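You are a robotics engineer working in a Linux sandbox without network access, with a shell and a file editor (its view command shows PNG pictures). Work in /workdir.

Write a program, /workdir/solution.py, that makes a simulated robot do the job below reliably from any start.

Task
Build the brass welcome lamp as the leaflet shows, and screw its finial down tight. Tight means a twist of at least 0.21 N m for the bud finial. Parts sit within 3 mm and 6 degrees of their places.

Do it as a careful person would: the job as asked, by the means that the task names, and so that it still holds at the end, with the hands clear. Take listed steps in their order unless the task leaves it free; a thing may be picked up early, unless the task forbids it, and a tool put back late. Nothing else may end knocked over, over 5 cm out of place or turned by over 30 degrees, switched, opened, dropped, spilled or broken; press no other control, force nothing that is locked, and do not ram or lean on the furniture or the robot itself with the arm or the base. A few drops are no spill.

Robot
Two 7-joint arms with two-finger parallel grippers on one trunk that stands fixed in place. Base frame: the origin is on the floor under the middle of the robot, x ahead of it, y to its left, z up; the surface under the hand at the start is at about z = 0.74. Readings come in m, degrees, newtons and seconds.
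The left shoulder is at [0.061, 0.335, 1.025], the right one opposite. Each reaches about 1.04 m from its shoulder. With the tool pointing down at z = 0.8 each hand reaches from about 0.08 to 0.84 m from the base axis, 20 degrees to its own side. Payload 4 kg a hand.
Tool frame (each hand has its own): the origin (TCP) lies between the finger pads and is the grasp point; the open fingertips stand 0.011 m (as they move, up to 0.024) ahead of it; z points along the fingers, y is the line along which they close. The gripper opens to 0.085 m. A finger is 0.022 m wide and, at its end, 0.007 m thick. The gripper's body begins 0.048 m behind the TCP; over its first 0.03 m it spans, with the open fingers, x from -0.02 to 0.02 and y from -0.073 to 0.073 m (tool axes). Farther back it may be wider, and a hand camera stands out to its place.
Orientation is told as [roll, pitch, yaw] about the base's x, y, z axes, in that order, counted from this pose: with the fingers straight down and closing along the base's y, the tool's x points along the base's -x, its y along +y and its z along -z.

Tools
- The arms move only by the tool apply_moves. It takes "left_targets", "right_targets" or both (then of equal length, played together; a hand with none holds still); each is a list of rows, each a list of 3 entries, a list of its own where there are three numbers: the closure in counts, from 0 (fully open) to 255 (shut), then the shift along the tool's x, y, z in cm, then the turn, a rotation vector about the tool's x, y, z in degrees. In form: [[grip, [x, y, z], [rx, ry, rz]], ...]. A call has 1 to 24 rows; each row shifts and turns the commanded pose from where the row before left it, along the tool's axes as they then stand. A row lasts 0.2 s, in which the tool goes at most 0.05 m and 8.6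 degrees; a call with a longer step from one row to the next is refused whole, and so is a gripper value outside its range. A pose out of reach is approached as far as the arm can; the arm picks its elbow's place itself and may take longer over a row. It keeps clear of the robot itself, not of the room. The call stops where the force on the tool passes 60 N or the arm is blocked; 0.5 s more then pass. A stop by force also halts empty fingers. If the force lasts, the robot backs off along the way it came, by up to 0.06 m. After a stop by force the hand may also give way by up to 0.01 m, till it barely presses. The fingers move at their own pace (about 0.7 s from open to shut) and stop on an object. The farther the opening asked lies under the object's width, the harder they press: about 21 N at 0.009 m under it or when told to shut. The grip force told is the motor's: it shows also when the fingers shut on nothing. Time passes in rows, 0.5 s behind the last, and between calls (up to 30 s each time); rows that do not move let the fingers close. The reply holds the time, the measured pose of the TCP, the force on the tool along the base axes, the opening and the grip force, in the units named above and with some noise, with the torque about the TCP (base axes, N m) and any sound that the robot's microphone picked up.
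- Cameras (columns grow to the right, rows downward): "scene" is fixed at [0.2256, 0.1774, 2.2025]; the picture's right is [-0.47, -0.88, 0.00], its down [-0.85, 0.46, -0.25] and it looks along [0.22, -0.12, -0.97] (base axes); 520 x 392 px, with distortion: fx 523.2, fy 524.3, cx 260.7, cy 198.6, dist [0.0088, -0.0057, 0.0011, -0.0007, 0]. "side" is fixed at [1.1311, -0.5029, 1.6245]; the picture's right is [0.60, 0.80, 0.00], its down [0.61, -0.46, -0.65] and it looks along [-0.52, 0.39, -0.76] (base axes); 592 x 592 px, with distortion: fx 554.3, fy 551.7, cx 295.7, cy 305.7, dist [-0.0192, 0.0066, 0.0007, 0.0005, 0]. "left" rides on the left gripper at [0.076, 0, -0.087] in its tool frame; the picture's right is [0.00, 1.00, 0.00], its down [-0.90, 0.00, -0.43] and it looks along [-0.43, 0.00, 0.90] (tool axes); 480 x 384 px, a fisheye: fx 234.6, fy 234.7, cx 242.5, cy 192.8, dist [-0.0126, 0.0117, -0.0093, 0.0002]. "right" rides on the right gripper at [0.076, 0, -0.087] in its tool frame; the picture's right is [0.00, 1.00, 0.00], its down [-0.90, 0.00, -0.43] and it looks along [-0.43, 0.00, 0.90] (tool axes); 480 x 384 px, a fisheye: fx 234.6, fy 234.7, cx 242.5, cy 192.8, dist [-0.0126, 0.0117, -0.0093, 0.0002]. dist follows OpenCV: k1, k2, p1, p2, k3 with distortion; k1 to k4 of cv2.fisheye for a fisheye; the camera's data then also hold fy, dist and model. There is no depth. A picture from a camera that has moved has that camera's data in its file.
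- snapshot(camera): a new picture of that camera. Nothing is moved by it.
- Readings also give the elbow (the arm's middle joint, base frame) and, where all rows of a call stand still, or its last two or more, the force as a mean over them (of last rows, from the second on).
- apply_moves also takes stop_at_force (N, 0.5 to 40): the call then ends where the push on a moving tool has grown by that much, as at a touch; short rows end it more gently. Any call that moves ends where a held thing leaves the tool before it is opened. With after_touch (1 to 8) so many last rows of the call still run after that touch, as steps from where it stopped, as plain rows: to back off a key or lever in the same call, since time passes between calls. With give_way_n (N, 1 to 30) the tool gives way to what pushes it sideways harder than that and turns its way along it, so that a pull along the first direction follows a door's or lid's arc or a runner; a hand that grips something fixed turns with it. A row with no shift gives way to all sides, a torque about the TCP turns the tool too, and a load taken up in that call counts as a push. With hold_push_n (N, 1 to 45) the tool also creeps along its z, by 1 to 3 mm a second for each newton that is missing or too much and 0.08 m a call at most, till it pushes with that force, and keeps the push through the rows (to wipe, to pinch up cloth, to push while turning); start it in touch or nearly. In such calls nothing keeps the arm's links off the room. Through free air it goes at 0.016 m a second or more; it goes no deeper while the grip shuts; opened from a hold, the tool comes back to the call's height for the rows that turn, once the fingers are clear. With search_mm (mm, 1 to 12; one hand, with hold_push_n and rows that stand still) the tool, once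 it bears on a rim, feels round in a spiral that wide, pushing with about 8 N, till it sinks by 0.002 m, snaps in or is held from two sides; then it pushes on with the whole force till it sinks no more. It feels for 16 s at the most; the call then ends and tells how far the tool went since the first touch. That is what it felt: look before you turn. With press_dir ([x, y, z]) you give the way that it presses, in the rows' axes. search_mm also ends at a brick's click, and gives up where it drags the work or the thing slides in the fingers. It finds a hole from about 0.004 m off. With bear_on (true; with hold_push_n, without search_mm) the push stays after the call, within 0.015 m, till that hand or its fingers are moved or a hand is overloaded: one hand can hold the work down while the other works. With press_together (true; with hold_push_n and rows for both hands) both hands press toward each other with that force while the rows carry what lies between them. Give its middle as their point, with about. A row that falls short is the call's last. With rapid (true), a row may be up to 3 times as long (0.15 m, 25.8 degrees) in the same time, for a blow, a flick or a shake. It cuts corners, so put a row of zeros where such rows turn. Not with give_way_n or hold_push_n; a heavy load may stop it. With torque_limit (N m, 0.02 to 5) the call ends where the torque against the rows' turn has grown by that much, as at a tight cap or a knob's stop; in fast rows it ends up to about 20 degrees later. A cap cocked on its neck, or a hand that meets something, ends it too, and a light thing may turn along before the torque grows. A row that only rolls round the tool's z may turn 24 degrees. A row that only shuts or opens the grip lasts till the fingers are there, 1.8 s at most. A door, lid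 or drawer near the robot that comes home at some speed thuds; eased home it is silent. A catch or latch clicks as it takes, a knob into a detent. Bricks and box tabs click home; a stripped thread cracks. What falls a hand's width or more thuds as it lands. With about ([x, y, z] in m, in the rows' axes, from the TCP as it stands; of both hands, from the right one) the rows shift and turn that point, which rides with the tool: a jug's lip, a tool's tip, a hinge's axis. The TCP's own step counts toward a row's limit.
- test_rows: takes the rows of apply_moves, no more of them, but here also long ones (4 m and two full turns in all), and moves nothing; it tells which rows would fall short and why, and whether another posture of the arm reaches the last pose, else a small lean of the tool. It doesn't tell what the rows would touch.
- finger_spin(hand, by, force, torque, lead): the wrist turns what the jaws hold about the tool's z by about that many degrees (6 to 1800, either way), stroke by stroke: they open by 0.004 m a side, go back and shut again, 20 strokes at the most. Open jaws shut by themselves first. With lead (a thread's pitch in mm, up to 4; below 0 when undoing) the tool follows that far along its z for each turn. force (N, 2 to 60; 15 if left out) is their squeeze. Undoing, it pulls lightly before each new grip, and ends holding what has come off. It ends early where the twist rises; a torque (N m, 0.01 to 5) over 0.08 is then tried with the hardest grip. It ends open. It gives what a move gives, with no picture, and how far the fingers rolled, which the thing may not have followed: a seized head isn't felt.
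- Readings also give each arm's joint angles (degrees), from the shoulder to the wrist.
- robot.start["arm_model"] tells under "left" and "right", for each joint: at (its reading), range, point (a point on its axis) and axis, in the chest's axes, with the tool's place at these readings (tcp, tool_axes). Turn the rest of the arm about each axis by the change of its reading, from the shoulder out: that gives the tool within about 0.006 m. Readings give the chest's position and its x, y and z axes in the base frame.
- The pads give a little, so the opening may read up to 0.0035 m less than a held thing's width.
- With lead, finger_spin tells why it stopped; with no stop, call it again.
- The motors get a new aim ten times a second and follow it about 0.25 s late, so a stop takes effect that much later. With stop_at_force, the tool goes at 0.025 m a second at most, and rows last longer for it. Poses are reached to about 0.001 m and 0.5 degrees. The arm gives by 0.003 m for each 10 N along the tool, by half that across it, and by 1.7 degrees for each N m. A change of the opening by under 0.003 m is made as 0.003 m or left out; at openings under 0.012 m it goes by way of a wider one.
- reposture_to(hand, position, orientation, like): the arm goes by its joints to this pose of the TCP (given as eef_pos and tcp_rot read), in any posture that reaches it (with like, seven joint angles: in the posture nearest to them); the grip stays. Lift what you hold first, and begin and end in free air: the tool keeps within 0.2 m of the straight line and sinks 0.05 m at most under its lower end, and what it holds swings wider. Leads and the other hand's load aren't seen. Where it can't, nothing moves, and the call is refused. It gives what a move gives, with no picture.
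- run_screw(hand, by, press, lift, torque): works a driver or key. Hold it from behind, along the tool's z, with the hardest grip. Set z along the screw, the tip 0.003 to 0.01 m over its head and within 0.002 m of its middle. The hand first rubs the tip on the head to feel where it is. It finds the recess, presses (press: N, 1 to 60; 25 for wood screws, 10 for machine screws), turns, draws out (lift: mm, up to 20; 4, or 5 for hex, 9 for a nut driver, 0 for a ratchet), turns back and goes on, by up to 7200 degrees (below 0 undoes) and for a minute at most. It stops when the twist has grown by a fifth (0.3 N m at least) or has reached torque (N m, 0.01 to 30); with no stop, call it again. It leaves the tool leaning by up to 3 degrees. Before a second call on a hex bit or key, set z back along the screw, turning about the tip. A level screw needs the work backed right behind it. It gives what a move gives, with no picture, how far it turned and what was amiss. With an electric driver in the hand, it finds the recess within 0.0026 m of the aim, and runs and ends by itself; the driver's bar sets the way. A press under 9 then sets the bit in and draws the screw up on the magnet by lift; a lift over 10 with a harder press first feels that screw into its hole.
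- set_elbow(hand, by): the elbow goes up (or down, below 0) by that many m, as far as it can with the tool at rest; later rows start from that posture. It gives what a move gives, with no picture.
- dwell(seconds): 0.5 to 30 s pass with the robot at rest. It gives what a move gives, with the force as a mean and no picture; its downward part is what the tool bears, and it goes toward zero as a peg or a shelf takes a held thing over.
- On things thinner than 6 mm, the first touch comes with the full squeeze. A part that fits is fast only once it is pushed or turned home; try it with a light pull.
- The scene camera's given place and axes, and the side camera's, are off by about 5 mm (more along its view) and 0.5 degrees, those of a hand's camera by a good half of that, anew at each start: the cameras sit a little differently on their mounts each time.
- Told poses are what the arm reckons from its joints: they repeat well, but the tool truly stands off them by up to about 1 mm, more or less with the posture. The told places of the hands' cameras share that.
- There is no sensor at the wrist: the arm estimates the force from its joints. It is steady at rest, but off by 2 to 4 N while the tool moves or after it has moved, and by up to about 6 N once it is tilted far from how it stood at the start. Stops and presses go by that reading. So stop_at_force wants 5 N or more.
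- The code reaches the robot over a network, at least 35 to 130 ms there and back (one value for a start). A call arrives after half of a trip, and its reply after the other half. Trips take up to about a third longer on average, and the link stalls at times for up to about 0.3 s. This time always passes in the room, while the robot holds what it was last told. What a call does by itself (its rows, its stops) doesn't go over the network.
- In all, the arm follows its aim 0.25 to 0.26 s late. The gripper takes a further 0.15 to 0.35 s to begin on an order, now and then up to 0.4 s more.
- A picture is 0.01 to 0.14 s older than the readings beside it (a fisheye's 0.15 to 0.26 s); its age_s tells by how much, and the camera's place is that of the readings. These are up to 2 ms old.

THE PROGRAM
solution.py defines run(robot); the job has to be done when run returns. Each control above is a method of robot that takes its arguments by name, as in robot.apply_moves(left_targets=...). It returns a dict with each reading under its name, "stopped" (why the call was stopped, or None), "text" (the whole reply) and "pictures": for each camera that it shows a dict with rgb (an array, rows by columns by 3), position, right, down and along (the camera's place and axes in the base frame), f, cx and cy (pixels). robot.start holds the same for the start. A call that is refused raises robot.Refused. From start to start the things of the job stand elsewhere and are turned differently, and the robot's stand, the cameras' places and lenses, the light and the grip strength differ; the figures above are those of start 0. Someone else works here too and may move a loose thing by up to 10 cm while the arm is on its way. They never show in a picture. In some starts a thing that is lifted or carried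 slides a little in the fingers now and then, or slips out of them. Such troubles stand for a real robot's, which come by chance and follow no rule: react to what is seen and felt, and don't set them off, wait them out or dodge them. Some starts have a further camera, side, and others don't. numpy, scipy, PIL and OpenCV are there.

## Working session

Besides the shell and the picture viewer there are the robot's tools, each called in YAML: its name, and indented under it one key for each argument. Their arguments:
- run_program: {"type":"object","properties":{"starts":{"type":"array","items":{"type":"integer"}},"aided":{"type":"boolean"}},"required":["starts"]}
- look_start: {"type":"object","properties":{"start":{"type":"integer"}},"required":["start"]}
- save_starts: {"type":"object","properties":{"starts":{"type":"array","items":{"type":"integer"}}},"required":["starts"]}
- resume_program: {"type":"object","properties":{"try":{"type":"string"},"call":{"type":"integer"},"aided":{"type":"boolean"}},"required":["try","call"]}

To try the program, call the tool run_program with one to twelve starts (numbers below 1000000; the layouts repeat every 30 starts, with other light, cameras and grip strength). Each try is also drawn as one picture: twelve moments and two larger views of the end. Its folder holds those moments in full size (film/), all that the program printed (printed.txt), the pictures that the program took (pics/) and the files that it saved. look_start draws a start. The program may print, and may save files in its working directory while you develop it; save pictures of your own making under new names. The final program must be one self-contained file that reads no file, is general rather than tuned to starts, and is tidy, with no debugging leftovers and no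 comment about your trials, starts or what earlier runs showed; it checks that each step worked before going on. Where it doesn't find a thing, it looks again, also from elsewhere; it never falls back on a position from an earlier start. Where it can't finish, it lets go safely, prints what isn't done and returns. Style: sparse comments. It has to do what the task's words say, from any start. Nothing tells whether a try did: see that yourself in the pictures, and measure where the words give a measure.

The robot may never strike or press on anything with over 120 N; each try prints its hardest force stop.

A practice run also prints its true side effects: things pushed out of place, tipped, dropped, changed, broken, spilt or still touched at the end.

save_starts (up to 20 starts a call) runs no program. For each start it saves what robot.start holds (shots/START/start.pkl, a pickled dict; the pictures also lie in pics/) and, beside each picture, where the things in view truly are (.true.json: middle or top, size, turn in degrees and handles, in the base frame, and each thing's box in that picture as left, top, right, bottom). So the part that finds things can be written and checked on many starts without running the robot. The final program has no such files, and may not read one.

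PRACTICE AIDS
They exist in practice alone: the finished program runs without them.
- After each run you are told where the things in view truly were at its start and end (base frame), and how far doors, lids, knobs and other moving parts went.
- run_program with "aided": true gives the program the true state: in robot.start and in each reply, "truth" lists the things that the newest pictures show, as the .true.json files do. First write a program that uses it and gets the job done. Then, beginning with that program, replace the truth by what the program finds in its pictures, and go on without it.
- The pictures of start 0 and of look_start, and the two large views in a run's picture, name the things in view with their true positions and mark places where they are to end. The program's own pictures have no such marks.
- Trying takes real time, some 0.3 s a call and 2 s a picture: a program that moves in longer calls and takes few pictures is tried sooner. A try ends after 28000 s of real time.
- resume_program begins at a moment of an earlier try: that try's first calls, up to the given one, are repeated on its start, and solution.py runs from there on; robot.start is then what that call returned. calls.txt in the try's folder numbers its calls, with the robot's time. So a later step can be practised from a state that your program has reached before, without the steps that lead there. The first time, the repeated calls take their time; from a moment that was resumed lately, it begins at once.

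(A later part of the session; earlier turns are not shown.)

View /workdir/v/d.png

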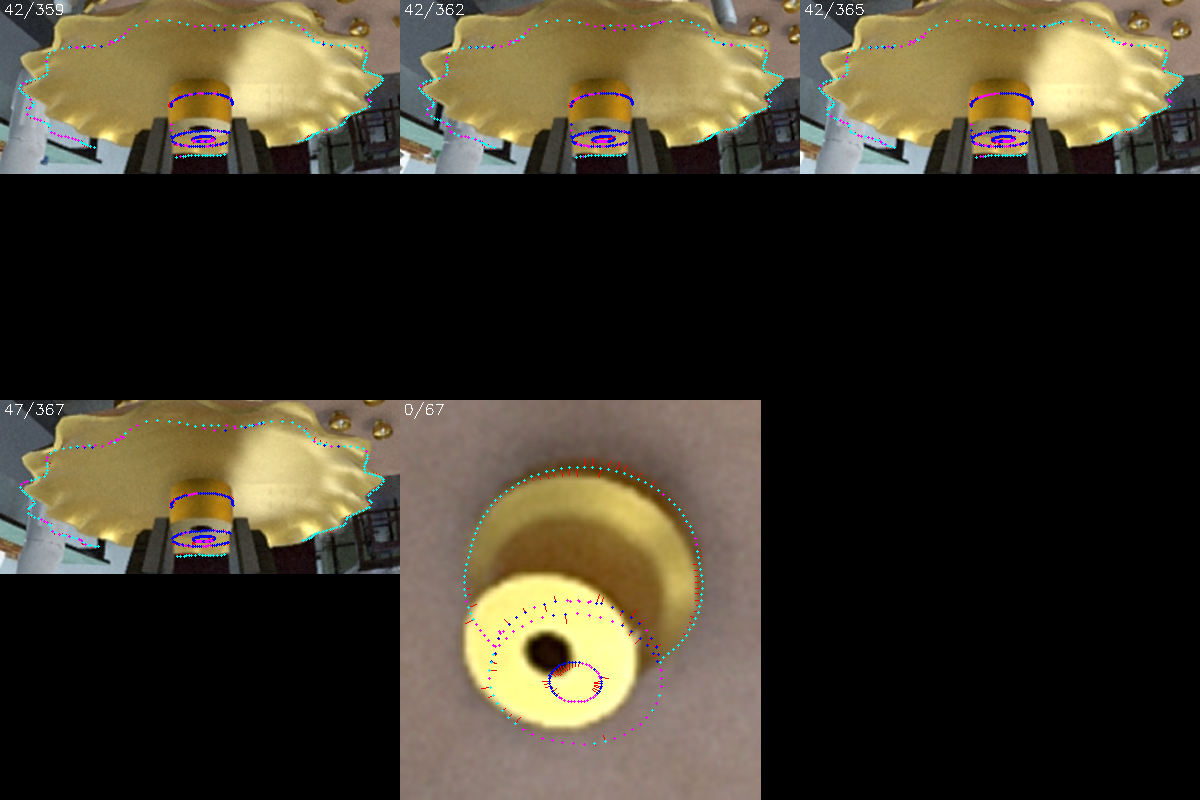

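```bash
cd /workdir && ls && wc -l src/* && cat src/g_job.py
```

```text
base.py
build.py
dev.py
devfit.py
dump.py
ed.py
ex1.py
ex2.py
ex3.py
ex4.py
fake.py
fin.py
geo.py
leaf.py
mont.py
ortho.py
pics
rect.py
rep.py
runs
shapefit.py
shots
solution.py
src
st.py
start0
t1.py
t10.py
t11.py
t12.py
t13.py
t14.py
t15.py
t16.py
t17.py
t18.py
t19.py
t2.py
t20.py
t21.py
t22.py
t23.py
t24.py
t25.py
t26.py
t27.py
t28.py
t29.py
t3.py
t30.py
t31.py
t32.py
t33.py
t34.py
t35.py
t36.py
t37.py
t4.py
t5.py
t6.py
t7.py
t8.py
t9.py
truth.py
v
x1.py
xbase.py
   102 src/a_geometry.py
   179 src/b_shapes.py
   303 src/c_vision.py
   284 src/d_survey.py
   292 src/e_hand.py
   186 src/f_plan.py
   712 src/g_job.py
    50 src/z_devlog.py
  2108 total

# ---------------------------------------------------------------- the lamp

Seat = collections.namedtuple('Seat', 'base poses entry keep')
STEPS = [BELL, LARGE_DISH, BALL, HUB, *[ARM] * 6, CAP, SPOOL, SMALL_DISH, FINIAL, *[CUP] * 6]
LEVEL = {BELL: FOOT_DECK, LARGE_DISH: 63, BALL: 81, HUB: 121, CAP: 147, SPOOL: 160, SMALL_DISH: 204, FINIAL: 224}
IN_SLOT = shift(SLOT_AT, 0, HUB_DECK - TENON_DEPTH)
ON_PAD = shift(PEG_AT, 0, PAD_TOP)
PECKS = [(-0.2, 0), (-1.1, 0), (0.8, 0), (0, 1), (0, -1), (-2, 0), (1.8, 0), (-1.2, 1), (-1.2, -1), (1, 1), (1, -1)]
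REACH = 625.0
SURVEY_LEVEL = 1045.0
TRIES = 30
TIGHT = 0.21

UPRIGHT = np.array([20, 20, 0.3, 0.01, 0.01, 30])
SEATED = np.array([2, 2, 1, 1.5, 1.5, 5])
GRIPPED = np.array([0.6, 1.2, 0.6, 1.0, 1.5, 1.5])
SLIPPED = np.array([6, 1.5, 6, 3, 15, 3])
IN_AIR = np.array([3, 3, 3, 2, 2, 2])


def lamp_before(foot, shape):
    """The lamp that stands in the way when that shape's turn comes, with arms wherever they might be."""
    steps = STEPS[:len(STEPS) - STEPS[::-1].index(shape) - 1]
    things = [foot] + [Thing(step, above(foot.pose, LEVEL[step])) for step in LEVEL if step in steps]
    for spin in SPINS[::2]:
        arm = above(foot.pose, LEVEL[HUB]) @ spin @ IN_SLOT
        things += [Thing(step, pose) for step, pose in ((ARM, arm), (CUP, arm @ ON_PAD)) if step in steps]
    return things


def on_table(shape, poses):
    return Seat(None, [alike for pose in poses for alike in rolled(shape, pose)], 0, None)


def gap_to_lane(points, start, end):
    way = end - start
    share = np.clip((points - start) @ way / (way @ way + 1e-9), 0, 1)
    return length(points - start - share[..., None] * way)


def outline_of(thing):
    return carry(thing.pose, thing.shape.skin)[:, :2]


def has_moved(thing, pose, distance, angle):
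    step = step_between(pose, thing.pose, thing.shape.centre)
    return length(step[:3]) > distance or length(step[3:]) > angle


def lies_flat(part, goal):
    error = step_between(goal, part.pose, part.shape.centre)
    return error[2] < 2.2 and length(error[3:5]) < 4


def sits_well(part, goal):
    return lies_flat(part, goal) and (part.shape is not SMALL_DISH or not has_moved(part, goal, math.inf, 2.5))


class Job:
    def __init__(self, robot):
        self.robot = robot
        self.hands = [Hand(robot, 'left'), Hand(robot, 'right')]
        self.furniture, self.loose, self.lamp = [], [], []
        self.doubtful, self.askew, self.failures = [], [], []
        self.table = self.site = None
        self.surveys, self.boldness = 0, 0.0
        self.unsure, self.prepared, self.tight = True, False, False

    def things(self, *but):
        return [thing for thing in self.furniture + self.loose + self.lamp if thing not in but]

    def on_lamp(self, shape):
        return [thing for thing in self.lamp if thing.shape is shape]

    def other(self, hand):
        return self.hands[hand is self.hands[0]]

    # ------------------------------------------------------------ getting about

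    def surroundings(self, hand):
        return Obstacles(self.things() + [self.other(hand).as_thing()])

    def travel(self, hand, goal):
        poses = route(hand, goal, self.surroundings(hand))
        if poses is None:
            raise Setback(f'no free way for the {hand.name} hand')
        hand.follow(poses)

    def park(self, hand):
        if length(hand.pose[:3, 3] - hand.home[:3, 3]) > 15:
            self.travel(hand, hand.home)
            hand.straighten()

    def wake(self):
        for hand in self.hands:
            hand.send(between(hand.pose, above(hand.pose, max(1090 - hand.pose[2, 3], 0))))
        for hand in sorted(self.hands, key=lambda hand: -hand.pose[1, 3] * hand.side):
            hand.send(between(hand.pose, shift(hand.home[:3, 3] - hand.pose[:3, 3]) @ hand.pose))
            hand.straighten()

    def look_around(self, hand, offsets, targets=None):
        """Pictures from places beside the hand's own, as far as they are free, drawn back till the targets show."""
        start, obstacles, views = hand.pose, self.surroundings(hand), []
        margin = min(obstacles.clearance(hand, start, hand.opening, hand.held) - 1, 6)
        aside = unit(start[:3, 1] * [1, 1, 0])
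        for offset in offsets:
            places = [shift(aside * offset * share + np.cross(aside, Z) * back) @ start
                      for share in (1.0, 0.5, 0.0) for back in range(0, 80, 12)]
            if targets is not None:
                places.sort(key=lambda place: -hand.view(None, place).sees(targets, 4.0).sum())
            ways = (between(hand.pose, place, 12.0) for place in places)
            hand.follow(next((poses for poses in ways if obstacles.allow(hand, poses, margin)), [hand.pose]))
            views.append(hand.look())
        return views

    # ------------------------------------------------------------ knowing where things are

    def sweep(self):
        """Pictures of the whole table, from other places each time."""
        views, self.surveys = [], self.surveys + 1
        lanes = np.array([530, 380, 230, 80]) + (-35, 0, 35)[self.surveys % 3]
        for hand in self.hands:
            self.park(self.other(hand))
            hand.set_opening(FULL_OPENING)
            for x, yaw, ys in ((480, 90, lanes), (600, 270, lanes[::-1])):
                for y in ys:
                    self.travel(hand, shift(x, y * hand.side, SURVEY_LEVEL) @ turn(Z, yaw * hand.side) @ DOWN)
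                    views.append(hand.look())
        return views

    def survey(self):
        """Finds the furniture, the lamp and the loose parts afresh."""
        views, first = self.sweep(), self.table is None
        if first:
            for hand in self.hands:
                hand.camera.balance([view.rgb for view in views if view.camera is hand.camera])
            calibrate(views, [], (14, 10, 6, 3, 2, 1.5))
        *self.table, self.furniture = find_furniture(views)
        if len(self.lamp) == 1 and not self.doubtful:
            self.lamp = []
        if self.lamp:
            self.find_lamp(views)
        parts = find_parts(views, *self.table, self.furniture, self.missing(), self.lamp)
        if first:
            calibrate(views, [part for part in parts if part.score > 0.6], (2.5, 1.5, 1.5))
        self.lamp += [Thing(FOOT, shift(*part.pose[:2, 3], TABLE), UPRIGHT) for part in parts if part.shape is FOOT]
        self.loose = [part for part in parts if part.shape is not FOOT]
        for part in list(self.doubtful):
            if self.unseen()[part.shape] and self.shows(part, views):
                self.doubtful.remove(part)
                self.lamp.append(part)
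        self.doubtful = [part for part in self.doubtful if self.unseen()[part.shape]]
        note('survey', [(p.shape.name, *p.centre.round().astype(int).tolist(), round(p.score, 2).item(), round(tilt_of(p.pose @ DOWN))) for p in parts], [step_between(h.camera.told, h.camera.pose, np.zeros(3)) for h in self.hands], self.table, [(f.shape.name, f.pose[:2, 3], round(heading(f.pose[:3, 0]))) for f in self.furniture])  #DEV
        if self.unseen() and (self.surveys % 3 or not self.lamp):
            raise Setback('not all parts were seen')

    def missing(self):
        return collections.Counter(KIT) - collections.Counter(part.shape for part in self.lamp)

    def unseen(self):
        return self.missing() - collections.Counter(part.shape for part in self.loose)

    def shows(self, part, views):
        """Whether these views show the part in its place on the lamp."""
        trial, views = Thing(part.shape, part.pose, SEATED), best_views(part, views, 6)
        score = fit(trial, views, self.things(part), fine=(4, 2.5, 1.5, 1.5))
        note('SHOWS', part.shape.name, '%.2f' % score, step_between(part.pose, trial.pose, part.shape.centre))  #DEV
        return score > 0.33

    def widest(self):
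        return (self.on_lamp(LARGE_DISH) or self.lamp)[0]

    def shift_lamp(self, way):
        for thing in self.lamp + self.doubtful:
            thing.pose = shift(way[0], way[1], 0) @ thing.pose

    def find_lamp(self, views):
        """Looks for the lamp all round the place where it stood, and for the arms or cups last put on it."""
        widest = self.widest()
        near = best_views(widest, views, 5)
        ways = sorted(lattice((-110, -110, 0), (110, 110, 0), 12.0)[::2], key=length)
        trials = []
        for way in [np.zeros(3), *ways]:
            trial = Thing(widest.shape, shift(way) @ widest.pose, UPRIGHT)
            trials.append((fit(trial, near, coarse=(6, 3), fine=()), trial))
            if trials[-1][0] > 0.5:
                break
        self.shift_lamp(max(trials, key=lambda entry: entry[0])[1].centre - widest.centre)
        for part in self.on_lamp(self.lamp[-1].shape):
            if part.shape in (ARM, CUP) and not self.shows(part, views):
                self.lamp.remove(part)
                self.doubtful.append(part)

    def measure(self, thing, views, least, others=None, **options):
        """Fits the thing to the views; where they don't show it, it isn't where it was."""
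        before = thing.pose
        others = self.things() if others is None else others
        others = [other for other in others if length(other.centre - thing.centre) < other.shape.radius + 150]
        score = fit(thing, views, others, **options)
        note_fit(sys._getframe(1).f_code.co_name, thing, views, others, score, before)  #DEV
        if score < least:
            thing.pose = before
            raise Setback(f'the {thing.shape.name} is not where it was expected')
        return score

    def confirm(self, part, views, others, **options):
        """Measures a loose part, which the newest picture must still show."""
        self.measure(part, views, 0.3, others, **options)
        if agreement([Edges(part, views[-1], others)], 0.8) < 0.27:
            raise Setback(f'the {part.shape.name} has moved')

    def check_hold(self, hand, views):
        """Finds how the part sits in the fingers; its distance from the camera is kept unless it has clearly slid."""
        views, held = [view.in_tool_frame() for view in views], hand.held
        held.firm = 3.5 * unit(held.centre - hand.camera.pose[:3, 3])
        slid = Thing(held.shape, held.pose, SLIPPED, 0.6 * unit(np.cross(Y, hand.pose[2, :3])))
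        gain = self.measure(slid, views, 0, [], coarse=(9, 6, 4, 3)) - self.measure(held, views, 0, [])
        if gain > 0.1:
            note('SLID', gain, step_between(held.pose, slid.pose, held.shape.centre))  #DEV
            held.pose = slid.pose
        self.measure(held, views, 0.3, [])

    # ------------------------------------------------------------ taking and leaving

    def taking(self, part, slack=0.0):
        return Passage(self.things(part), [part], HOVER, 3.0 - self.boldness, slack, self.failures)

    def leaving(self, seat, *but, slack=0.0):
        if seat.base is None:
            return Passage(self.things(*but), [], HOVER, 5.0, slack)
        return Passage(self.things(*but, *self.lamp), self.lamp, seat.entry + 14, 5.0, slack)

    def goals(self, seat):
        """The poses that a part may take in the seat, straight under those at which it enters."""
        base = np.eye(4) if seat.base is None else seat.base.pose
        return [above(base @ pose @ shift(seat.entry * Z), -seat.entry) for pose in seat.poses]

    def grasp(self, plan):
        """Shuts the hand on the part; False if the plan turns out not to suit the way the part lies."""
        hand, part, grip, way = plan
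        other = self.other(hand)
        others = self.things() + [other.as_thing()] * bool(other.held)
        if not other.held:
            self.park(other)
        self.travel(hand, shift(way * HOVER) @ part.pose @ grip.pose)
        hand.set_opening(grip.opening)
        views = self.look_around(hand, (20, -20))
        self.confirm(part, views, others, coarse=(8, 5, 3, 3))
        tool = part.pose @ grip.pose
        if self.taking(part, 0.8).tightness(hand, tool, way, grip.width, grip.opening) == math.inf:
            return False
        hand.settle(shift(way * HOVER) @ tool, 1.0)
        hand.grip, hand.way_out = grip, hand.pose
        self.failures.append(tool)
        if hand.feel(shift(way * 7) @ tool, 8, 5.0) or hand.feel(shift(way * 1.5) @ tool, 6, 1.5):
            raise Setback(f'the fingers met something on the way to the {part.shape.name}')
        self.confirm(part, views + [hand.look()], others)
        hand.settle(part.pose @ grip.pose, 0.7)
        hand.set_opening(grip.width - 12)
        if not -5 < hand.opening - grip.width < 2.5:
            raise Setback(f'the fingers did not shut on the {part.shape.name}')
        self.failures.pop()
        return True

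    def pick(self, plan):
        hand, part, grip, way = plan
        if not self.grasp(plan):
            return False
        self.loose.remove(part)
        hand.held = Thing(part.shape, inverse(hand.pose) @ part.pose, GRIPPED)
        hand.back_out()
        self.check_hold(hand, [hand.look()])
        return True

    def pose_in(self, seat, hand):
        """The number of the seat's pose that suits the way the part is held, or None."""
        leaving = self.leaving(seat, slack=2.0)
        tools = [goal @ inverse(hand.held.pose) for goal in self.goals(seat)]
        return cheapest((abs(heading(hand.pose[:3, 1] @ tool[:3, 1::-1])) / 400, number,
                         [(leaving, hand, tool, Z, *hand.grip[1:3])]) for number, tool in enumerate(tools))[1]

    def bring(self, hand, seat):
        """Carries the held part over the seat, and tells which of the seat's poses it is to take."""
        number = self.pose_in(seat, hand)
        if number is None:
            raise Setback(f'the {hand.held.shape.name} cannot be set down as it is held')
        self.travel(hand, above(self.goals(seat)[number] @ inverse(hand.held.pose), self.leaving(seat).distance))
        return number

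    def put_down(self, hand, seat):
        shape, pose = hand.held.shape, self.goals(seat)[self.bring(hand, seat)]
        part = Thing(shape, pose, RESTING if pose[2, 2] > shape.rests[0][2, 2] - 0.01 else LYING)
        self.check_hold(hand, [hand.look()])
        tool = part.pose @ inverse(hand.held.pose)
        hand.move(above(tool, HOVER))
< truncated lines 375-484 >
...takes it from there."""
        _, plan = cheapest(ways_to_take(self.hands, part, TENON_GRIPS, self.taking(part)))
        if plan is None:
            return False
        giver, taker = plan.hand, self.other(plan.hand)
        meeting = Passage(self.things(part), [], HOVER, 13.0)
        _, choice = cheapest(ways_to_meet(giver, plan.grip, taker, all_grips(ARM), meeting))
        note('HAND OVER', part.centre, giver.name, choice and (choice[0][:3, 3], choice[1]))  #DEV
        if choice is None:
            return False
        pose, grip = choice
        if not self.pick(plan):
            return True
        self.travel(giver, pose @ plan.grip.pose)
        self.check_hold(giver, [giver.look()])
        part = Thing(ARM, giver.pose @ giver.held.pose, IN_AIR)
        if not self.grasp(Plan(taker, part, grip, -(part.pose @ grip.pose)[:3, 2])):
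            raise Setback('the other hand cannot take the arm')
        taker.held, taker.way_out = Thing(ARM, inverse(taker.pose) @ part.pose, GRIPPED), None
        giver.way_out = giver.pose @ shift(-HOVER * Z)
        giver.let_go()
        giver.back_out()
        self.park(giver)
        self.check_hold(taker, [taker.look()])
        self.get_rid(taker)
        return True

    # ------------------------------------------------------------ making room

    def choose_site(self):
        """The place within both hands' reach to which the foot is most easily slid."""
        here = self.lamp[0].pose[:2, 3]
        fixed = [outline_of(thing) for thing in self.furniture]
        loose = [(outline_of(part), part.shape) for part in self.loose]
        least, best = math.inf, here
        for site in [here, *lattice((self.table[0][0] + 85, -180), (620, 180), 15.0)]:
            reach = [length(site - hand.shoulder[:2]) for hand in self.hands]
            if max(reach) > REACH + 12 * (site is here) or min(reach) < 440:
                continue
            overlap = max([0] + [max(78 - gap_to_lane(points, here, site).min(), 95 - length(points - site).min())
                                 for points in fixed])
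            cost = 0.05 * overlap if site is here else 1 + length(site - here) / 150 + overlap
            for points, shape in loose:
                if site is not here and gap_to_lane(points, here, site).min() < 76:
                    cost += 1
                elif length(points - site).min() < (125 if shape in STEPS[4:] else 90):
                    cost += 0.6
            if cost < least:
                least, best = cost, site
        return best

    def site_foot(self):
        foot = self.lamp[0]
        here, self.site = foot.pose[:2, 3], self.choose_site()
        note('SITE', here, self.site)  #DEV
        if length(self.site - here) < 1:
            return True
        blocking = [part for part in self.loose if gap_to_lane(outline_of(part), here, self.site).min() < 76]
        if any(self.set_aside(part, self.can_take) for part in blocking):
            return False
        way = shift(*(self.site - here), 0)
        around = Obstacles(self.things(foot))
        there = Passage(self.things(foot), [Thing(FOOT, way @ foot.pose)], HOVER, 5.0)
        options = [(cost, plan, passages + [(there, plan.hand, way @ tool, plan.way, *plan.grip[1:3])])
                   for cost, plan, passages in ways_to_take(self.hands, foot, GRIPS[FOOT], self.taking(foot))
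                   for tool in [foot.pose @ plan.grip.pose]
                   if plan.way is not Z and around.allow(plan.hand, between(tool, way @ tool), 4)]
        _, plan = cheapest(options)
        if plan is None:
            raise Setback('the foot cannot be slid')
        if self.grasp(plan):
            hand, start = plan.hand, plan.hand.pose
            hand.feel(shift(*(self.site - foot.pose[:2, 3]), 0) @ start, 35, 5.0)
            self.shift_lamp(hand.pose[:3, 3] - start[:3, 3])
            hand.way_out = shift(plan.way * HOVER) @ hand.pose
            hand.let_go()
            hand.back_out()
            self.measure(foot, self.look_around(hand, (20, -20)), 0.3, coarse=(10, 6, 4, 3))
        return False

    def make_room(self):
        """Moves away the parts that the growing lamp would shut in."""
        return not any(not self.can_take(part) and self.set_aside(part, self.can_take) for part in list(self.loose))

    # ------------------------------------------------------------ assembling

    def free_seats(self, shape):
        foot = self.lamp[0]
        if shape is ARM:
            seats = [Seat(self.on_lamp(HUB)[0], [spin @ IN_SLOT], TENON_DEPTH, None) for spin in SPINS[::4]]
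        elif shape is CUP:
            poses = [ON_PAD @ spin for spin in SPINS]
            seats = [Seat(arm, poses, ARM.high[2] - PAD_TOP, None) for arm in self.on_lamp(ARM)]
        else:
            spins = SPINS
            if shape is SMALL_DISH:
                spins = [turn(Z, heading(self.on_lamp(HUB)[0].pose[:3, 0])) @ spin for spin in SPINS[2::4]]
            seats = [Seat(foot, [above(spin, LEVEL[shape]) for spin in spins], ROD_TOP - LEVEL[shape],
                          lambda points: points[:, 2] > max(LEVEL[shape] + 2, 160))]
        taken = [part.pose[:3, 3] for part in self.on_lamp(shape)]
        return [seat for seat in seats if all(length(self.goals(seat)[0][:3, 3] - place) > 12 for place in taken)]

    def best_plan(self, parts):
        """The cheapest way found to bring one of these like parts to a free seat: its cost, plan and seat."""
        best = math.inf, None, None
        for seat, part in itertools.product(self.free_seats(parts[0].shape), parts):
            takes = ways_to_take(self.hands, part, GRIPS[part.shape], self.taking(part))
            cost, plan = cheapest(ways_to_carry(takes, self.goals(seat), self.leaving(seat, part)))
            if cost < best[0]:
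                best = cost, plan, seat
            if cost < 0.7:
                break
        return best

    def can_add(self, part):
        return self.best_plan([part])[0] < 3.5

    def aim(self, hand, seat):
        """Measures the seat and the held part in the same pictures."""
        mouth = carry(seat.base.pose @ seat.poses[0], [seat.entry * Z, max(seat.entry - 25, 0) * Z])
        views = self.look_around(hand, (45, -45, 0), mouth)
        widest = self.widest()
        trial = Thing(widest.shape, widest.pose, UPRIGHT)
        self.measure(trial, views, 0.15, self.things(widest), coarse=(8, 5, 3), fine=())
        if has_moved(trial, widest.pose, 2.0, 90):
            self.shift_lamp(trial.centre - widest.centre)
        before = seat.base.pose
        self.measure(seat.base, views, 0.25, keep=seat.keep, fine=(4, 2.5, 1.5, 1.5))
        if seat.base.shape is HUB:
            for arm in self.on_lamp(ARM):
                arm.pose = seat.base.pose @ inverse(before) @ arm.pose
        self.check_hold(hand, views)

    def insert(self, hand, tool, entry):
        """Lowers the held part into its seat, trying places close by while it lands on the rim."""
        ahead = unit(hand.pose[:3, 0] * [1, 1, 0])
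        for a, b in PECKS:
            mouth = shift(a * ahead + b * np.cross(Z, ahead) + entry * Z) @ tool
            hand.come_down(mouth)
            hand.feel(above(hand.pose, -10.5), 5, 0.7)
            note('peck', a, b, 'off line', hand.pose[:3, 3] - mouth[:3, 3])  #DEV
            depth = mouth[2, 3] - hand.pose[2, 3]
            if (hand.held.shape is FINIAL and depth > 2.5) or (depth > 4 and hand.press_down(tool[2, 3])):
                return
            hand.move(above(hand.pose, mouth[2, 3] + 8 - hand.pose[2, 3]), 4.0)
        raise Setback(f'the {hand.held.shape.name} does not go in')

    def screw_down(self, hand, seated):
        """Turns the finial till the twist stops it, following it no lower than its seat."""
        hand.held = None
        for _ in range(8):
            if hand.spin(540, 1.2 * TIGHT):
                return
            hand.move(above(hand.pose, max(seated - hand.pose[2, 3], 0)))
        raise Setback('the finial turns without coming tight')

    def tighten(self):
        finial = self.on_lamp(FINIAL)[0]
        _, plan = cheapest(ways_to_take(self.hands, finial, GRIPS[FINIAL], self.taking(finial)))
        if plan is None or not self.grasp(plan):
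            raise Setback('neither hand gets at the finial')
        hand = plan.hand
        self.screw_down(hand, hand.pose[2, 3] - (finial.pose[2, 3] - TABLE - LEVEL[FINIAL]))
        hand.spin(40, 2 * TIGHT)
        tight = hand.spin(20, 1.3 * TIGHT)
        views = self.withdraw(hand)
        self.measure(finial, views, 0.25)
        note('TIGHT', tight, finial.pose[2, 3] - TABLE - LEVEL[FINIAL])  #DEV
        self.tight = tight and finial.pose[2, 3] - TABLE - LEVEL[FINIAL] < 2.5

    def withdraw(self, hand):
        """Lets go and rises from the lamp, with two looks at it."""
        hand.let_go()
        hand.way_out = above(hand.pose, hand.way_out[2, 3] - hand.pose[2, 3])
        hand.move(above(hand.pose, 40), 8.0)
        views = [hand.look()]
        hand.back_out()
        return views + [hand.look()]

    def reseat(self, hand, grip, part, goal):
        """Takes hold of a part that sits badly, and turns it about its own axis or else presses it into its place."""
        tool, hand.grip, hand.way_out = part.pose @ grip.pose, grip, hand.pose
        hand.move(above(tool, hand.pose[2, 3] - tool[2, 3]))
        if hand.feel(above(tool, 3), 6, 3.0):
            return
        hand.settle(tool)
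        hand.set_opening(grip.width - 12)
        hand.held = Thing(part.shape, inverse(grip.pose), GRIPPED)
        if lies_flat(part, goal):
            hand.move(shift(part.pose[:3, 3] - goal[:3, 3]) @ goal @ inverse(part.pose) @ hand.pose, 2.0)
        else:
            hand.move(above(goal @ grip.pose, max(part.pose[2, 3] - goal[2, 3], 0) + 1.5), 2.0)
            hand.press_down((goal @ grip.pose)[2, 3])

    def add(self, shape):
        parts = [part for part in self.loose if part.shape is shape]
        if not parts:
            raise Setback(f'no {shape.name} is in sight')
        cost, plan, seat = self.best_plan(parts)
        if plan is None:
            return self.unblock(parts)
        hand = plan.hand
        note('ADD', shape.name, plan.part.centre, hand.name, np.array(plan.grip[1:]), 'cost %.2f' % cost, 'way', plan.way)  #DEV
        if not self.pick(plan):
            return
        number = self.bring(hand, seat)
        self.aim(hand, seat)
        part = Thing(shape, self.goals(seat)[number], SEATED)
        self.doubtful = [other for other in self.doubtful if length(other.centre - part.centre) > 12] + [part]
        grip = plan.grip._replace(pose=inverse(hand.held.pose))
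        tool = part.pose @ grip.pose
        hand.way_out = above(tool, max(seat.entry + 14, 60))
        self.insert(hand, tool, seat.entry)
        if shape is FINIAL:
            self.screw_down(hand, tool[2, 3])
        views = self.withdraw(hand)
        if shape is HUB:
            self.find_slots(part, views)
        goal = part.pose
        self.measure(part, views, 0.25, fine=(4, 2.5, 1.5, 1.5))
        note('PLACED', shape.name, step_between(goal, part.pose, shape.centre))  #DEV
        for _ in range(4 if shape is SMALL_DISH else 2):
            if shape is not FINIAL and not sits_well(part, goal):
                self.reseat(hand, grip, part, goal)
                self.measure(part, self.withdraw(hand), 0.25, fine=(4, 2.5, 1.5, 1.5))
                note('RESEATED', shape.name, step_between(goal, part.pose, shape.centre))  #DEV
        self.lamp.append(self.doubtful.pop())
        self.askew += [part] * (shape is not FINIAL and not sits_well(part, goal))
        self.boldness, self.failures, self.unsure = 0.0, [], not self.missing()

    def find_slots(self, hub, views):
        trials = [Thing(HUB, hub.pose @ turn(Z, angle), SEATED) for angle in range(0, 60, 4)]
        hub.pose = max(trials, key=lambda trial: fit(trial, views, self.things(hub), fine=(2.5, 1.5))).pose

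    # ------------------------------------------------------------ the whole job

    def free_hands(self):
        """Backs both hands out of where they are, and sets down what they hold."""
        for hand in sorted(self.hands, key=lambda hand: bool(hand.held)):
            if hand.grip and not hand.held:
                hand.let_go()
            hand.back_out()
            if not hand.held and self.other(hand).held:
                self.park(hand)
        for hand in self.hands:
            try:
                if hand.held:
                    self.check_hold(hand, [hand.look()])
                    self.get_rid(hand)
            except Setback:
                hand.back_out()
                if hand.held:
                    self.lay_down(hand)

    def advance(self):
        """Does the next thing that the job needs."""
        if self.unsure:
            self.free_hands()
            self.survey()
            self.unsure = False
        elif len(self.lamp) == 1 and not self.prepared:
            self.prepared = self.site_foot() and self.make_room()
        elif self.on_lamp(FINIAL) and not self.tight:
            self.tighten()
        else:
            self.add(STEPS[len(self.lamp) - 1])

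    def build(self):
        if self.table is None: self.wake()  #DEV
        #FINAL self.wake()
        most, tries, trouble = 0, 0, 'the work does not get on'
        while self.unsure or self.missing():
            if tries > TRIES:
                raise Setback(trouble)
            note_state(self, 'survey' if self.unsure else STEPS[len(self.lamp) - 1].name)  #DEV
            try:
                self.advance()
            except (Setback, ValueError) as error:
                note('SETBACK', error, '' if isinstance(error, Setback) else traceback.format_exc())  #DEV
                self.unsure, self.prepared, trouble = True, False, str(error)
                CALLS[1] += 1  #DEV
                if CALLS[1] > MAX_SETBACKS: raise Setback('dev limit')  #DEV
            most, tries = max(most, len(self.lamp)), 0 if len(self.lamp) > most else tries + 1

    def retire(self):
        """Sets down what the hands hold and takes them clear of the work."""
        for step in (self.free_hands, self.free_hands, *(functools.partial(self.park, hand) for hand in self.hands)):
            with contextlib.suppress(Setback):
                step()

    def shortcomings(self):
        lines = [f'{shape.name}: {count} not on the lamp' for shape, count in self.missing().items()]
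        lines += [f'{part.shape.name}: sits askew' for part in self.askew if part in self.lamp]
        return lines + ['finial: not tight'] * (not self.tight)


def run(robot):
    job = Job(robot)
    try:
        job.build()
    except Setback as trouble:
        print('Stopped:', trouble)
    finally:
        note_save(job)  #DEV
        job.retire()
    shortcomings = job.shortcomings()
    print('Not done: ' + '; '.join(shortcomings) if shortcomings else 'The lamp is built and its finial is tight.')
```

```bash
cd /workdir && cat src/d_survey.py
```

```text
# ---------------------------------------------------------------- calibrating a hand's camera

MOUNT_SPREAD = np.array([4, 4, 4, 0.3, 0.3, 0.3])


def finger_view(views):
    """One view in the tool frame that shows the open fingers, dark and grey, against the mean of all backgrounds."""
    view = views[0].in_tool_frame()
    ground = np.mean([each.maps[..., 0] * (1 + 8 * each.colours[1]) for each in views], 0)
    view.maps, view.fingers = np.dstack([ground / -60] * 3).astype(np.float32), None
    return view


def calibrate(views, things, reaches):
    """Adjusts the cameras' places on the hands and the things' poses together."""
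    cameras = list(dict.fromkeys(view.camera for view in views))
    fingers = Thing(FINGERS, np.eye(4), np.full(6, 0.01))
    finger_views = [finger_view([view for view in views if view.camera is camera]) for camera in cameras]
    things = [*things, fingers]
    bodies = things + cameras
    column = {body: 6 * k + np.arange(6) for k, body in enumerate(bodies)}
    priors = [thing.pose for thing in things] + [camera.told for camera in cameras]
    centres = [thing.shape.centre for thing in things] + [np.zeros(3)] * len(cameras)
    stiffness = block_diag(*(thing.stiffness for thing in things), *[np.diag(MOUNT_SPREAD ** -2.0)] * len(cameras))
    for reach in reaches:
        parts = [Edges(thing, view, things[:-1]) for thing in things[:-1] for view in best_views(thing, views, 7)]
        parts += [Edges(fingers, view, creases=False, keep=lambda p: p[:, 2] > -22) for view in finger_views]
        blocks = []
        for part in parts:
            part.measure(reach, part.thing is fingers)
            axes, back = part.view.tool[:3, :3], -part.slopes(part.view.eye)
            slope = np.hstack([part.slopes(part.thing.centre), back[:, :3] @ axes, back[:, 3:] @ axes])
            blocks.append((part, slope, np.r_[column[part.thing], column[part.view.camera]]))
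        pull = np.concatenate([step_between(body.pose, prior, centre)
                               for body, prior, centre in zip(bodies, priors, centres)])
        step = np.zeros(len(pull))
        for scale in np.array([2.0, 1.3, 0.9, 0.7]) * reach:
            matrix, vector = stiffness.copy(), stiffness @ pull
            for part, slope, index in blocks:
                weight = part.robust_weight(part.offset - slope @ step[index], max(scale, 1.0))
                matrix[np.ix_(index, index)] += (slope.T * weight) @ slope
                vector[index] += (slope.T * weight) @ part.offset
            step = np.linalg.solve(matrix, vector)
        for body, centre in zip(bodies, centres):
            body.pose = nudged(body.pose, step[column[body]], carry(body.pose, centre))


# ---------------------------------------------------------------- finding the things on the table

CELL = 3.0
GRID = np.stack(np.meshgrid(np.arange(250, 1060, CELL), np.arange(-690, 690, CELL), indexing='ij'), -1)
LEVELS = TABLE + np.arange(3, 48, 4)


def best_views(thing, views, count):
    views = [view for view in views if view.sees(thing.centre[None], 0)[0]]
    return sorted(views, key=lambda view: length(view.eye - thing.centre))[:count]


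def is_table(view):
    hue, red = view.colours
    return (red > 0.035) & (hue < 0.03)


def is_paper(view):
    return (view.colours[1] < 0.02) & (view.maps[..., 0] > 70)


def is_wood(view):
    hue, red = view.colours
    return (red > 0.06) & (hue > 0.03) & (hue < 0.095)


def is_brass(view):
    return ndimage.binary_fill_holes(view.colours[0] > 0.09)


def votes(views, columns, levels, tests, blockers=()):
    """How many views see each column, and how many of them pass each test at each level."""
    seen, passed = np.zeros(len(columns)), np.zeros((len(tests), len(columns), len(levels)))
    for view in views:
        index = np.flatnonzero(length(columns - view.eye[:2]) < 1.25 * (view.eye[2] - TABLE))
        for level in {levels[0], levels[-1]}:
            index = index[view.sees(np.insert(columns[index], 2, level, 1), 3.0)]
        for blocker in blockers:
            points = np.insert(columns[index], 2, levels.mean(), 1)
            index = index[~blocker.pierced(points, unit(view.eye - points), -8.0)]
        points = np.stack([np.insert(columns[index], 2, level, 1) for level in levels], 1)
        u, v = np.clip(view.project(points) + 0.5, 0, view.camera.size - 1).astype(int).transpose(2, 0, 1)
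        seen[index] += 1
        for count, test in zip(passed, tests):
            count[index] += test(view)[v, u]
    return seen, passed


def largest(mask):
    labels, count = ndimage.label(mask)
    return labels == 1 + np.argmax(np.bincount(labels.ravel(), minlength=2)[1:]) if count else mask


def find_leaflet(likeness):
    """The leaflet, if there is one, by its lower edge and corners on a map of how much the table looks like paper."""
    cells, matches = np.stack(np.mgrid[-50:51, -85:86], -1) * CELL, []
    for yaw in range(-20, 21):
        x, y = np.moveaxis(cells @ turn(Z, yaw)[:2, :2], -1, 0)
        gap = np.maximum(-x, np.abs(y) - LEAFLET.high[1])
        pattern = np.float32(np.sign(-gap) * (np.abs(gap) < 15) * (x < 45))
        _, score, _, (j, i) = cv2.minMaxLoc(cv2.filter2D(likeness, -1, pattern / np.abs(pattern).sum()))
        matches.append((score, yaw, i, j))
    score, yaw, i, j = max(matches)
    return [Thing(LEAFLET, shift(*GRID[i, j], TABLE) @ turn(Z, yaw))] if score > 0.4 else []


def find_rack(pose, views):
    """The rack near that pose, placed by its row of dark slots."""
    views = best_views(Thing(RACK, pose), views, 6)
    slots = [(-33, y, 20) for y in range(-100, 101, 40)]
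    wood = [(-33, y, 20) for y in (-114, -80, -40, 0, 40, 80, 114)] + [(32, y, 24) for y in (-110, 0, 110)]
    poses = [pose @ turn(Z, half + yaw) @ shift(*offset, 0) for half in (0, 180) for yaw in range(-6, 7, 2)
             for offset in lattice((-33, -24), (33, 24), 3.0)]
    points = np.array([carry(pose, slots + wood) for pose in poses])
    light = sum(read(view.maps, view.project(points))[..., 0] for view in views)
    rack = Thing(RACK, poses[np.argmax(light[:, len(slots):].mean(1) - light[:, :len(slots)].mean(1))])
    fit(rack, views, fine=(4, 2.5, 1.5))
    return rack


def find_furniture(views):
    """The table's low and high corner, and the leaflet and the rack on it."""
    columns = GRID.reshape(-1, 2)
    seen, passed = votes(views, columns, TABLE + np.array([2.0, 18.0]), (is_table, is_paper, is_wood, is_brass))
    table, paper, wood, brass = (passed / np.maximum(seen, 2)[:, None]).reshape(4, *GRID.shape[:2], 2)
    top = GRID[largest(ndimage.binary_opening(table[..., 0] > 0.5, iterations=2))]
    low, high = np.percentile(top, 0.2, 0), np.percentile(top, 99.8, 0)
    inside = ((GRID > low + 15) & (GRID < high - 15)).all(-1)
    things = find_leaflet(np.where(inside, paper[..., 0] - table[..., 0], -1))
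    board = largest(ndimage.binary_opening(inside & (wood[..., 1] + brass[..., 1] > 0.7)
                                           & ndimage.binary_closing(wood[..., 1] > 0.5, iterations=5), iterations=2))
    if board.sum() * CELL ** 2 > 8000:
        centre, (first, second), yaw = cv2.minAreaRect(GRID[board].astype(np.float32))
        things.append(find_rack(shift(*centre, TABLE) @ turn(Z, yaw + 90 * (first > second)), views))
    return low, high, things


def footprint(shape, rest, yaw):
    cells = np.round(carry(turn(Z, yaw) @ rest, shape.skin[shape.skin[:, 2] < 50])[:, :2] / CELL).astype(int)
    half = np.abs(cells).max() + 1
    image = np.zeros((2 * half + 1,) * 2, bool)
    image[cells[:, 0] + half, cells[:, 1] + half] = True
    return ndimage.binary_fill_holes(image).astype(np.float32)


def footprints(shape, number, cache={}):
    if (shape, number) not in cache:
        upright = abs(shape.rests[number][2, 2]) > 0.99 and shape is not ARM
        yaws = np.arange(0, shape.period or 1, shape.period / 4 or 1) if upright else np.arange(0, 360, 12)
        cache[shape, number] = [(yaw, footprint(shape, shape.rests[number], yaw)) for yaw in yaws]
    return cache[shape, number]


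def matches(blob, shape, number, peaks):
    """Where a footprint lies best in the blob, for each yaw: the share of it in the blob, its size, yaw and cell."""
    padded = np.pad(blob, 28).astype(np.float32)
    for yaw, image in footprints(shape, number):
        if blob.sum() > 0.45 * image.sum():
            covered = ndimage.uniform_filter(cv2.matchTemplate(padded, image, cv2.TM_CCORR), 3)
            for _ in range(peaks):
                _, most, _, (j, i) = cv2.minMaxLoc(covered)
                yield most / image.sum(), image.sum(), yaw, np.array([i, j]) + len(image) // 2 - 28
                cv2.circle(covered, (j, i), 6, 0, -1)


def guesses(blob, origin, shapes, thorough):
    """Shapes and resting poses whose footprints are much like the blob or, if thorough, like any part of it."""
    found = []
    for shape in shapes:
        for number, rest in enumerate(shape.rests):
            tries = sorted(matches(blob, shape, number, 3 if thorough else 1), key=lambda match: -match[0])
            if thorough:
                tries = [match for match in tries if match[0] > max(0.75 * tries[0][0], 0.4)]
                tries = tries[:12] if shape is ARM else [match for match in tries if match[2] % 24 == 0]
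            elif len(tries) > 4:
                tries = tries[:1] + [match for match in tries if abs(wrap(match[2] - tries[0][2])) > 100][:1]
            spread = LYING if thorough and abs(rest[2, 2]) < 0.9 else RESTING
            for share, size, yaw, cell in tries:
                pose = shift(*origin + cell * CELL, TABLE) @ turn(Z, yaw) @ rest
                found.append((share / (blob.sum() / size + 1 - share), Thing(shape, pose, spread)))
    found.sort(key=lambda entry: -entry[0])
    return [thing for score, thing in found[:100 if thorough else 14] if thorough or score > 0.6 * found[0][0]]


def raised(thing, racks):
    """Ways in which a part could lie on or in the rack instead of flat on the table."""
    for rack in racks:
        if rack.distance(carry(thing.pose, thing.shape.skin)).min() < -1.5:
            break
    else:
        return [thing]
    across, options = unit(np.cross(Z, thing.pose[:3, 0] + 1e-6 * X)), []
    pitch, roll = across * (15 if thing.shape is ARM else 35), np.cross(across, Z) * 35
    for tip in (0 * pitch, pitch, -pitch, roll, -roll):
        pose = nudged(thing.pose, np.r_[0, 0, 0, tip], thing.centre)
        points = carry(pose, thing.shape.skin)
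        lift = next(up for up in np.arange(TABLE - points[:, 2].min(), 60, 1.5)
                    if rack.distance(points + up * Z).min() > -1.5)
        options.append(Thing(thing.shape, shift(lift * Z) @ pose, LOOSE))
    return options


def brass_map(views, low, high, furniture, lamp):
    """The cells of the grid over which there is something of brass, other than the lamp."""
    region = ((GRID > low - 10) & (GRID < high + 10)).all(-1)
    for thing in (*furniture, *lamp):
        if thing.shape is not RACK:
            region &= thing.distance(np.insert(GRID, 2, TABLE + 3, -1)) > 3
    seen, (brass, table) = votes(views, GRID[region], LEVELS, (is_brass, is_table), lamp)
    mask = np.zeros(GRID.shape[:2], bool)
    mask[region] = ((seen[:, None] >= 2) & (brass >= 0.7 * seen[:, None]) & (table <= 0.15 * seen[:, None])).any(1)
    return mask


def find_parts(views, low, high, furniture, wanted, lamp=()):
    """The loose parts that these views show, the plain ones first; wanted tells how many of each shape there can be."""
    mask, parts = brass_map(views, low, high, furniture, lamp), []
    racks = [thing for thing in furniture if thing.shape is RACK]
    for thorough, least in ((False, 0.58), (False, 0.5), (True, 0.55), (True, 0.45), (True, 0.35)):
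        left = collections.Counter(wanted) - collections.Counter(part.shape for part in parts)
        labels, _ = ndimage.label(ndimage.binary_closing(mask, np.ones((2, 2))), np.ones((3, 3)))
        scored = []
        for number, box in enumerate(ndimage.find_objects(labels), 1):
            blob = ndimage.binary_fill_holes(labels[box] == number)
            if blob.sum() * CELL ** 2 > 220:
                flat = guesses(blob, GRID[box][0, 0], left, thorough)
                options = [option for thing in flat for option in raised(thing, racks)]
                scored += likeliest(options, views, [*racks, *lamp, *parts], thorough)
        for score, thing in sorted(scored, key=lambda entry: -entry[0]):
            if score > least and left[thing.shape] and not any(clash(thing, part) for part in parts):
                left[thing.shape] -= 1
                thing.score, thing.pose = score, levelled(thing)
                parts.append(thing)
                mask[mask] = ~under(thing, GRID[mask])
    return parts


def likeliest(options, views, others, thorough):
    """Those of a blob's options that fit nearly as well as the best, with their scores."""
    views = best_views(options[0], views, 6) if options else []
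    if len(views) < 2:
        return []
    others = [other for other in others if length(other.centre - options[0].centre) < other.shape.radius + 130]
    scored = [(fit(thing, views, others, coarse=(5, 3, 2), fine=()), thing) for thing in options]
    if thorough:
        scored.sort(key=lambda entry: -entry[0])
        scored = [((score + 2 * fit(thing, views, others)) / 3, thing) for score, thing in scored[:14]]
    else:
        scored = [(score * plausibility(thing, views), thing) for score, thing in scored]
    best = max(score for score, _ in scored)
    return [(score, thing) for score, thing in scored if score > 0.8 * best]


def plausibility(thing, views):
    """A weight for the way the thing lies and, for a cup, for whether its wick shows."""
    upright = thing.pose[2, 2] > 0.9
    if thing.shape is CUP and upright:
        wick = [read(view.maps, view.project(carry(thing.pose, [[19 * Z]])))[0, 0] for view in views[:3]]
        return 1.3 if np.median([brass < 0.6 and light > 60 for light, _, brass in wick]) else 0.75
    return 1.0 if thing.shape is ARM or (thing.shape is FINIAL) != upright else 0.88


def levelled(thing):
    """The pose of a round thing that leans, spun so that its y axis is level."""
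    up = thing.pose[2, :3]
    return thing.pose if thing.shape is ARM or abs(up[2]) > 0.95 else thing.pose @ turn(Z, heading(-up))


def clash(first, second):
    gap = length(first.centre - second.centre)
    return gap < 12 or (gap < 110 and first.distance(carry(second.pose, second.shape.skin)).min() < -2.5)


def under(thing, columns):
    levels = np.arange(TABLE, TABLE + 60, 3.0)
    return np.min([thing.distance(np.insert(columns, 2, level, -1)) for level in levels], 0) < 7
```

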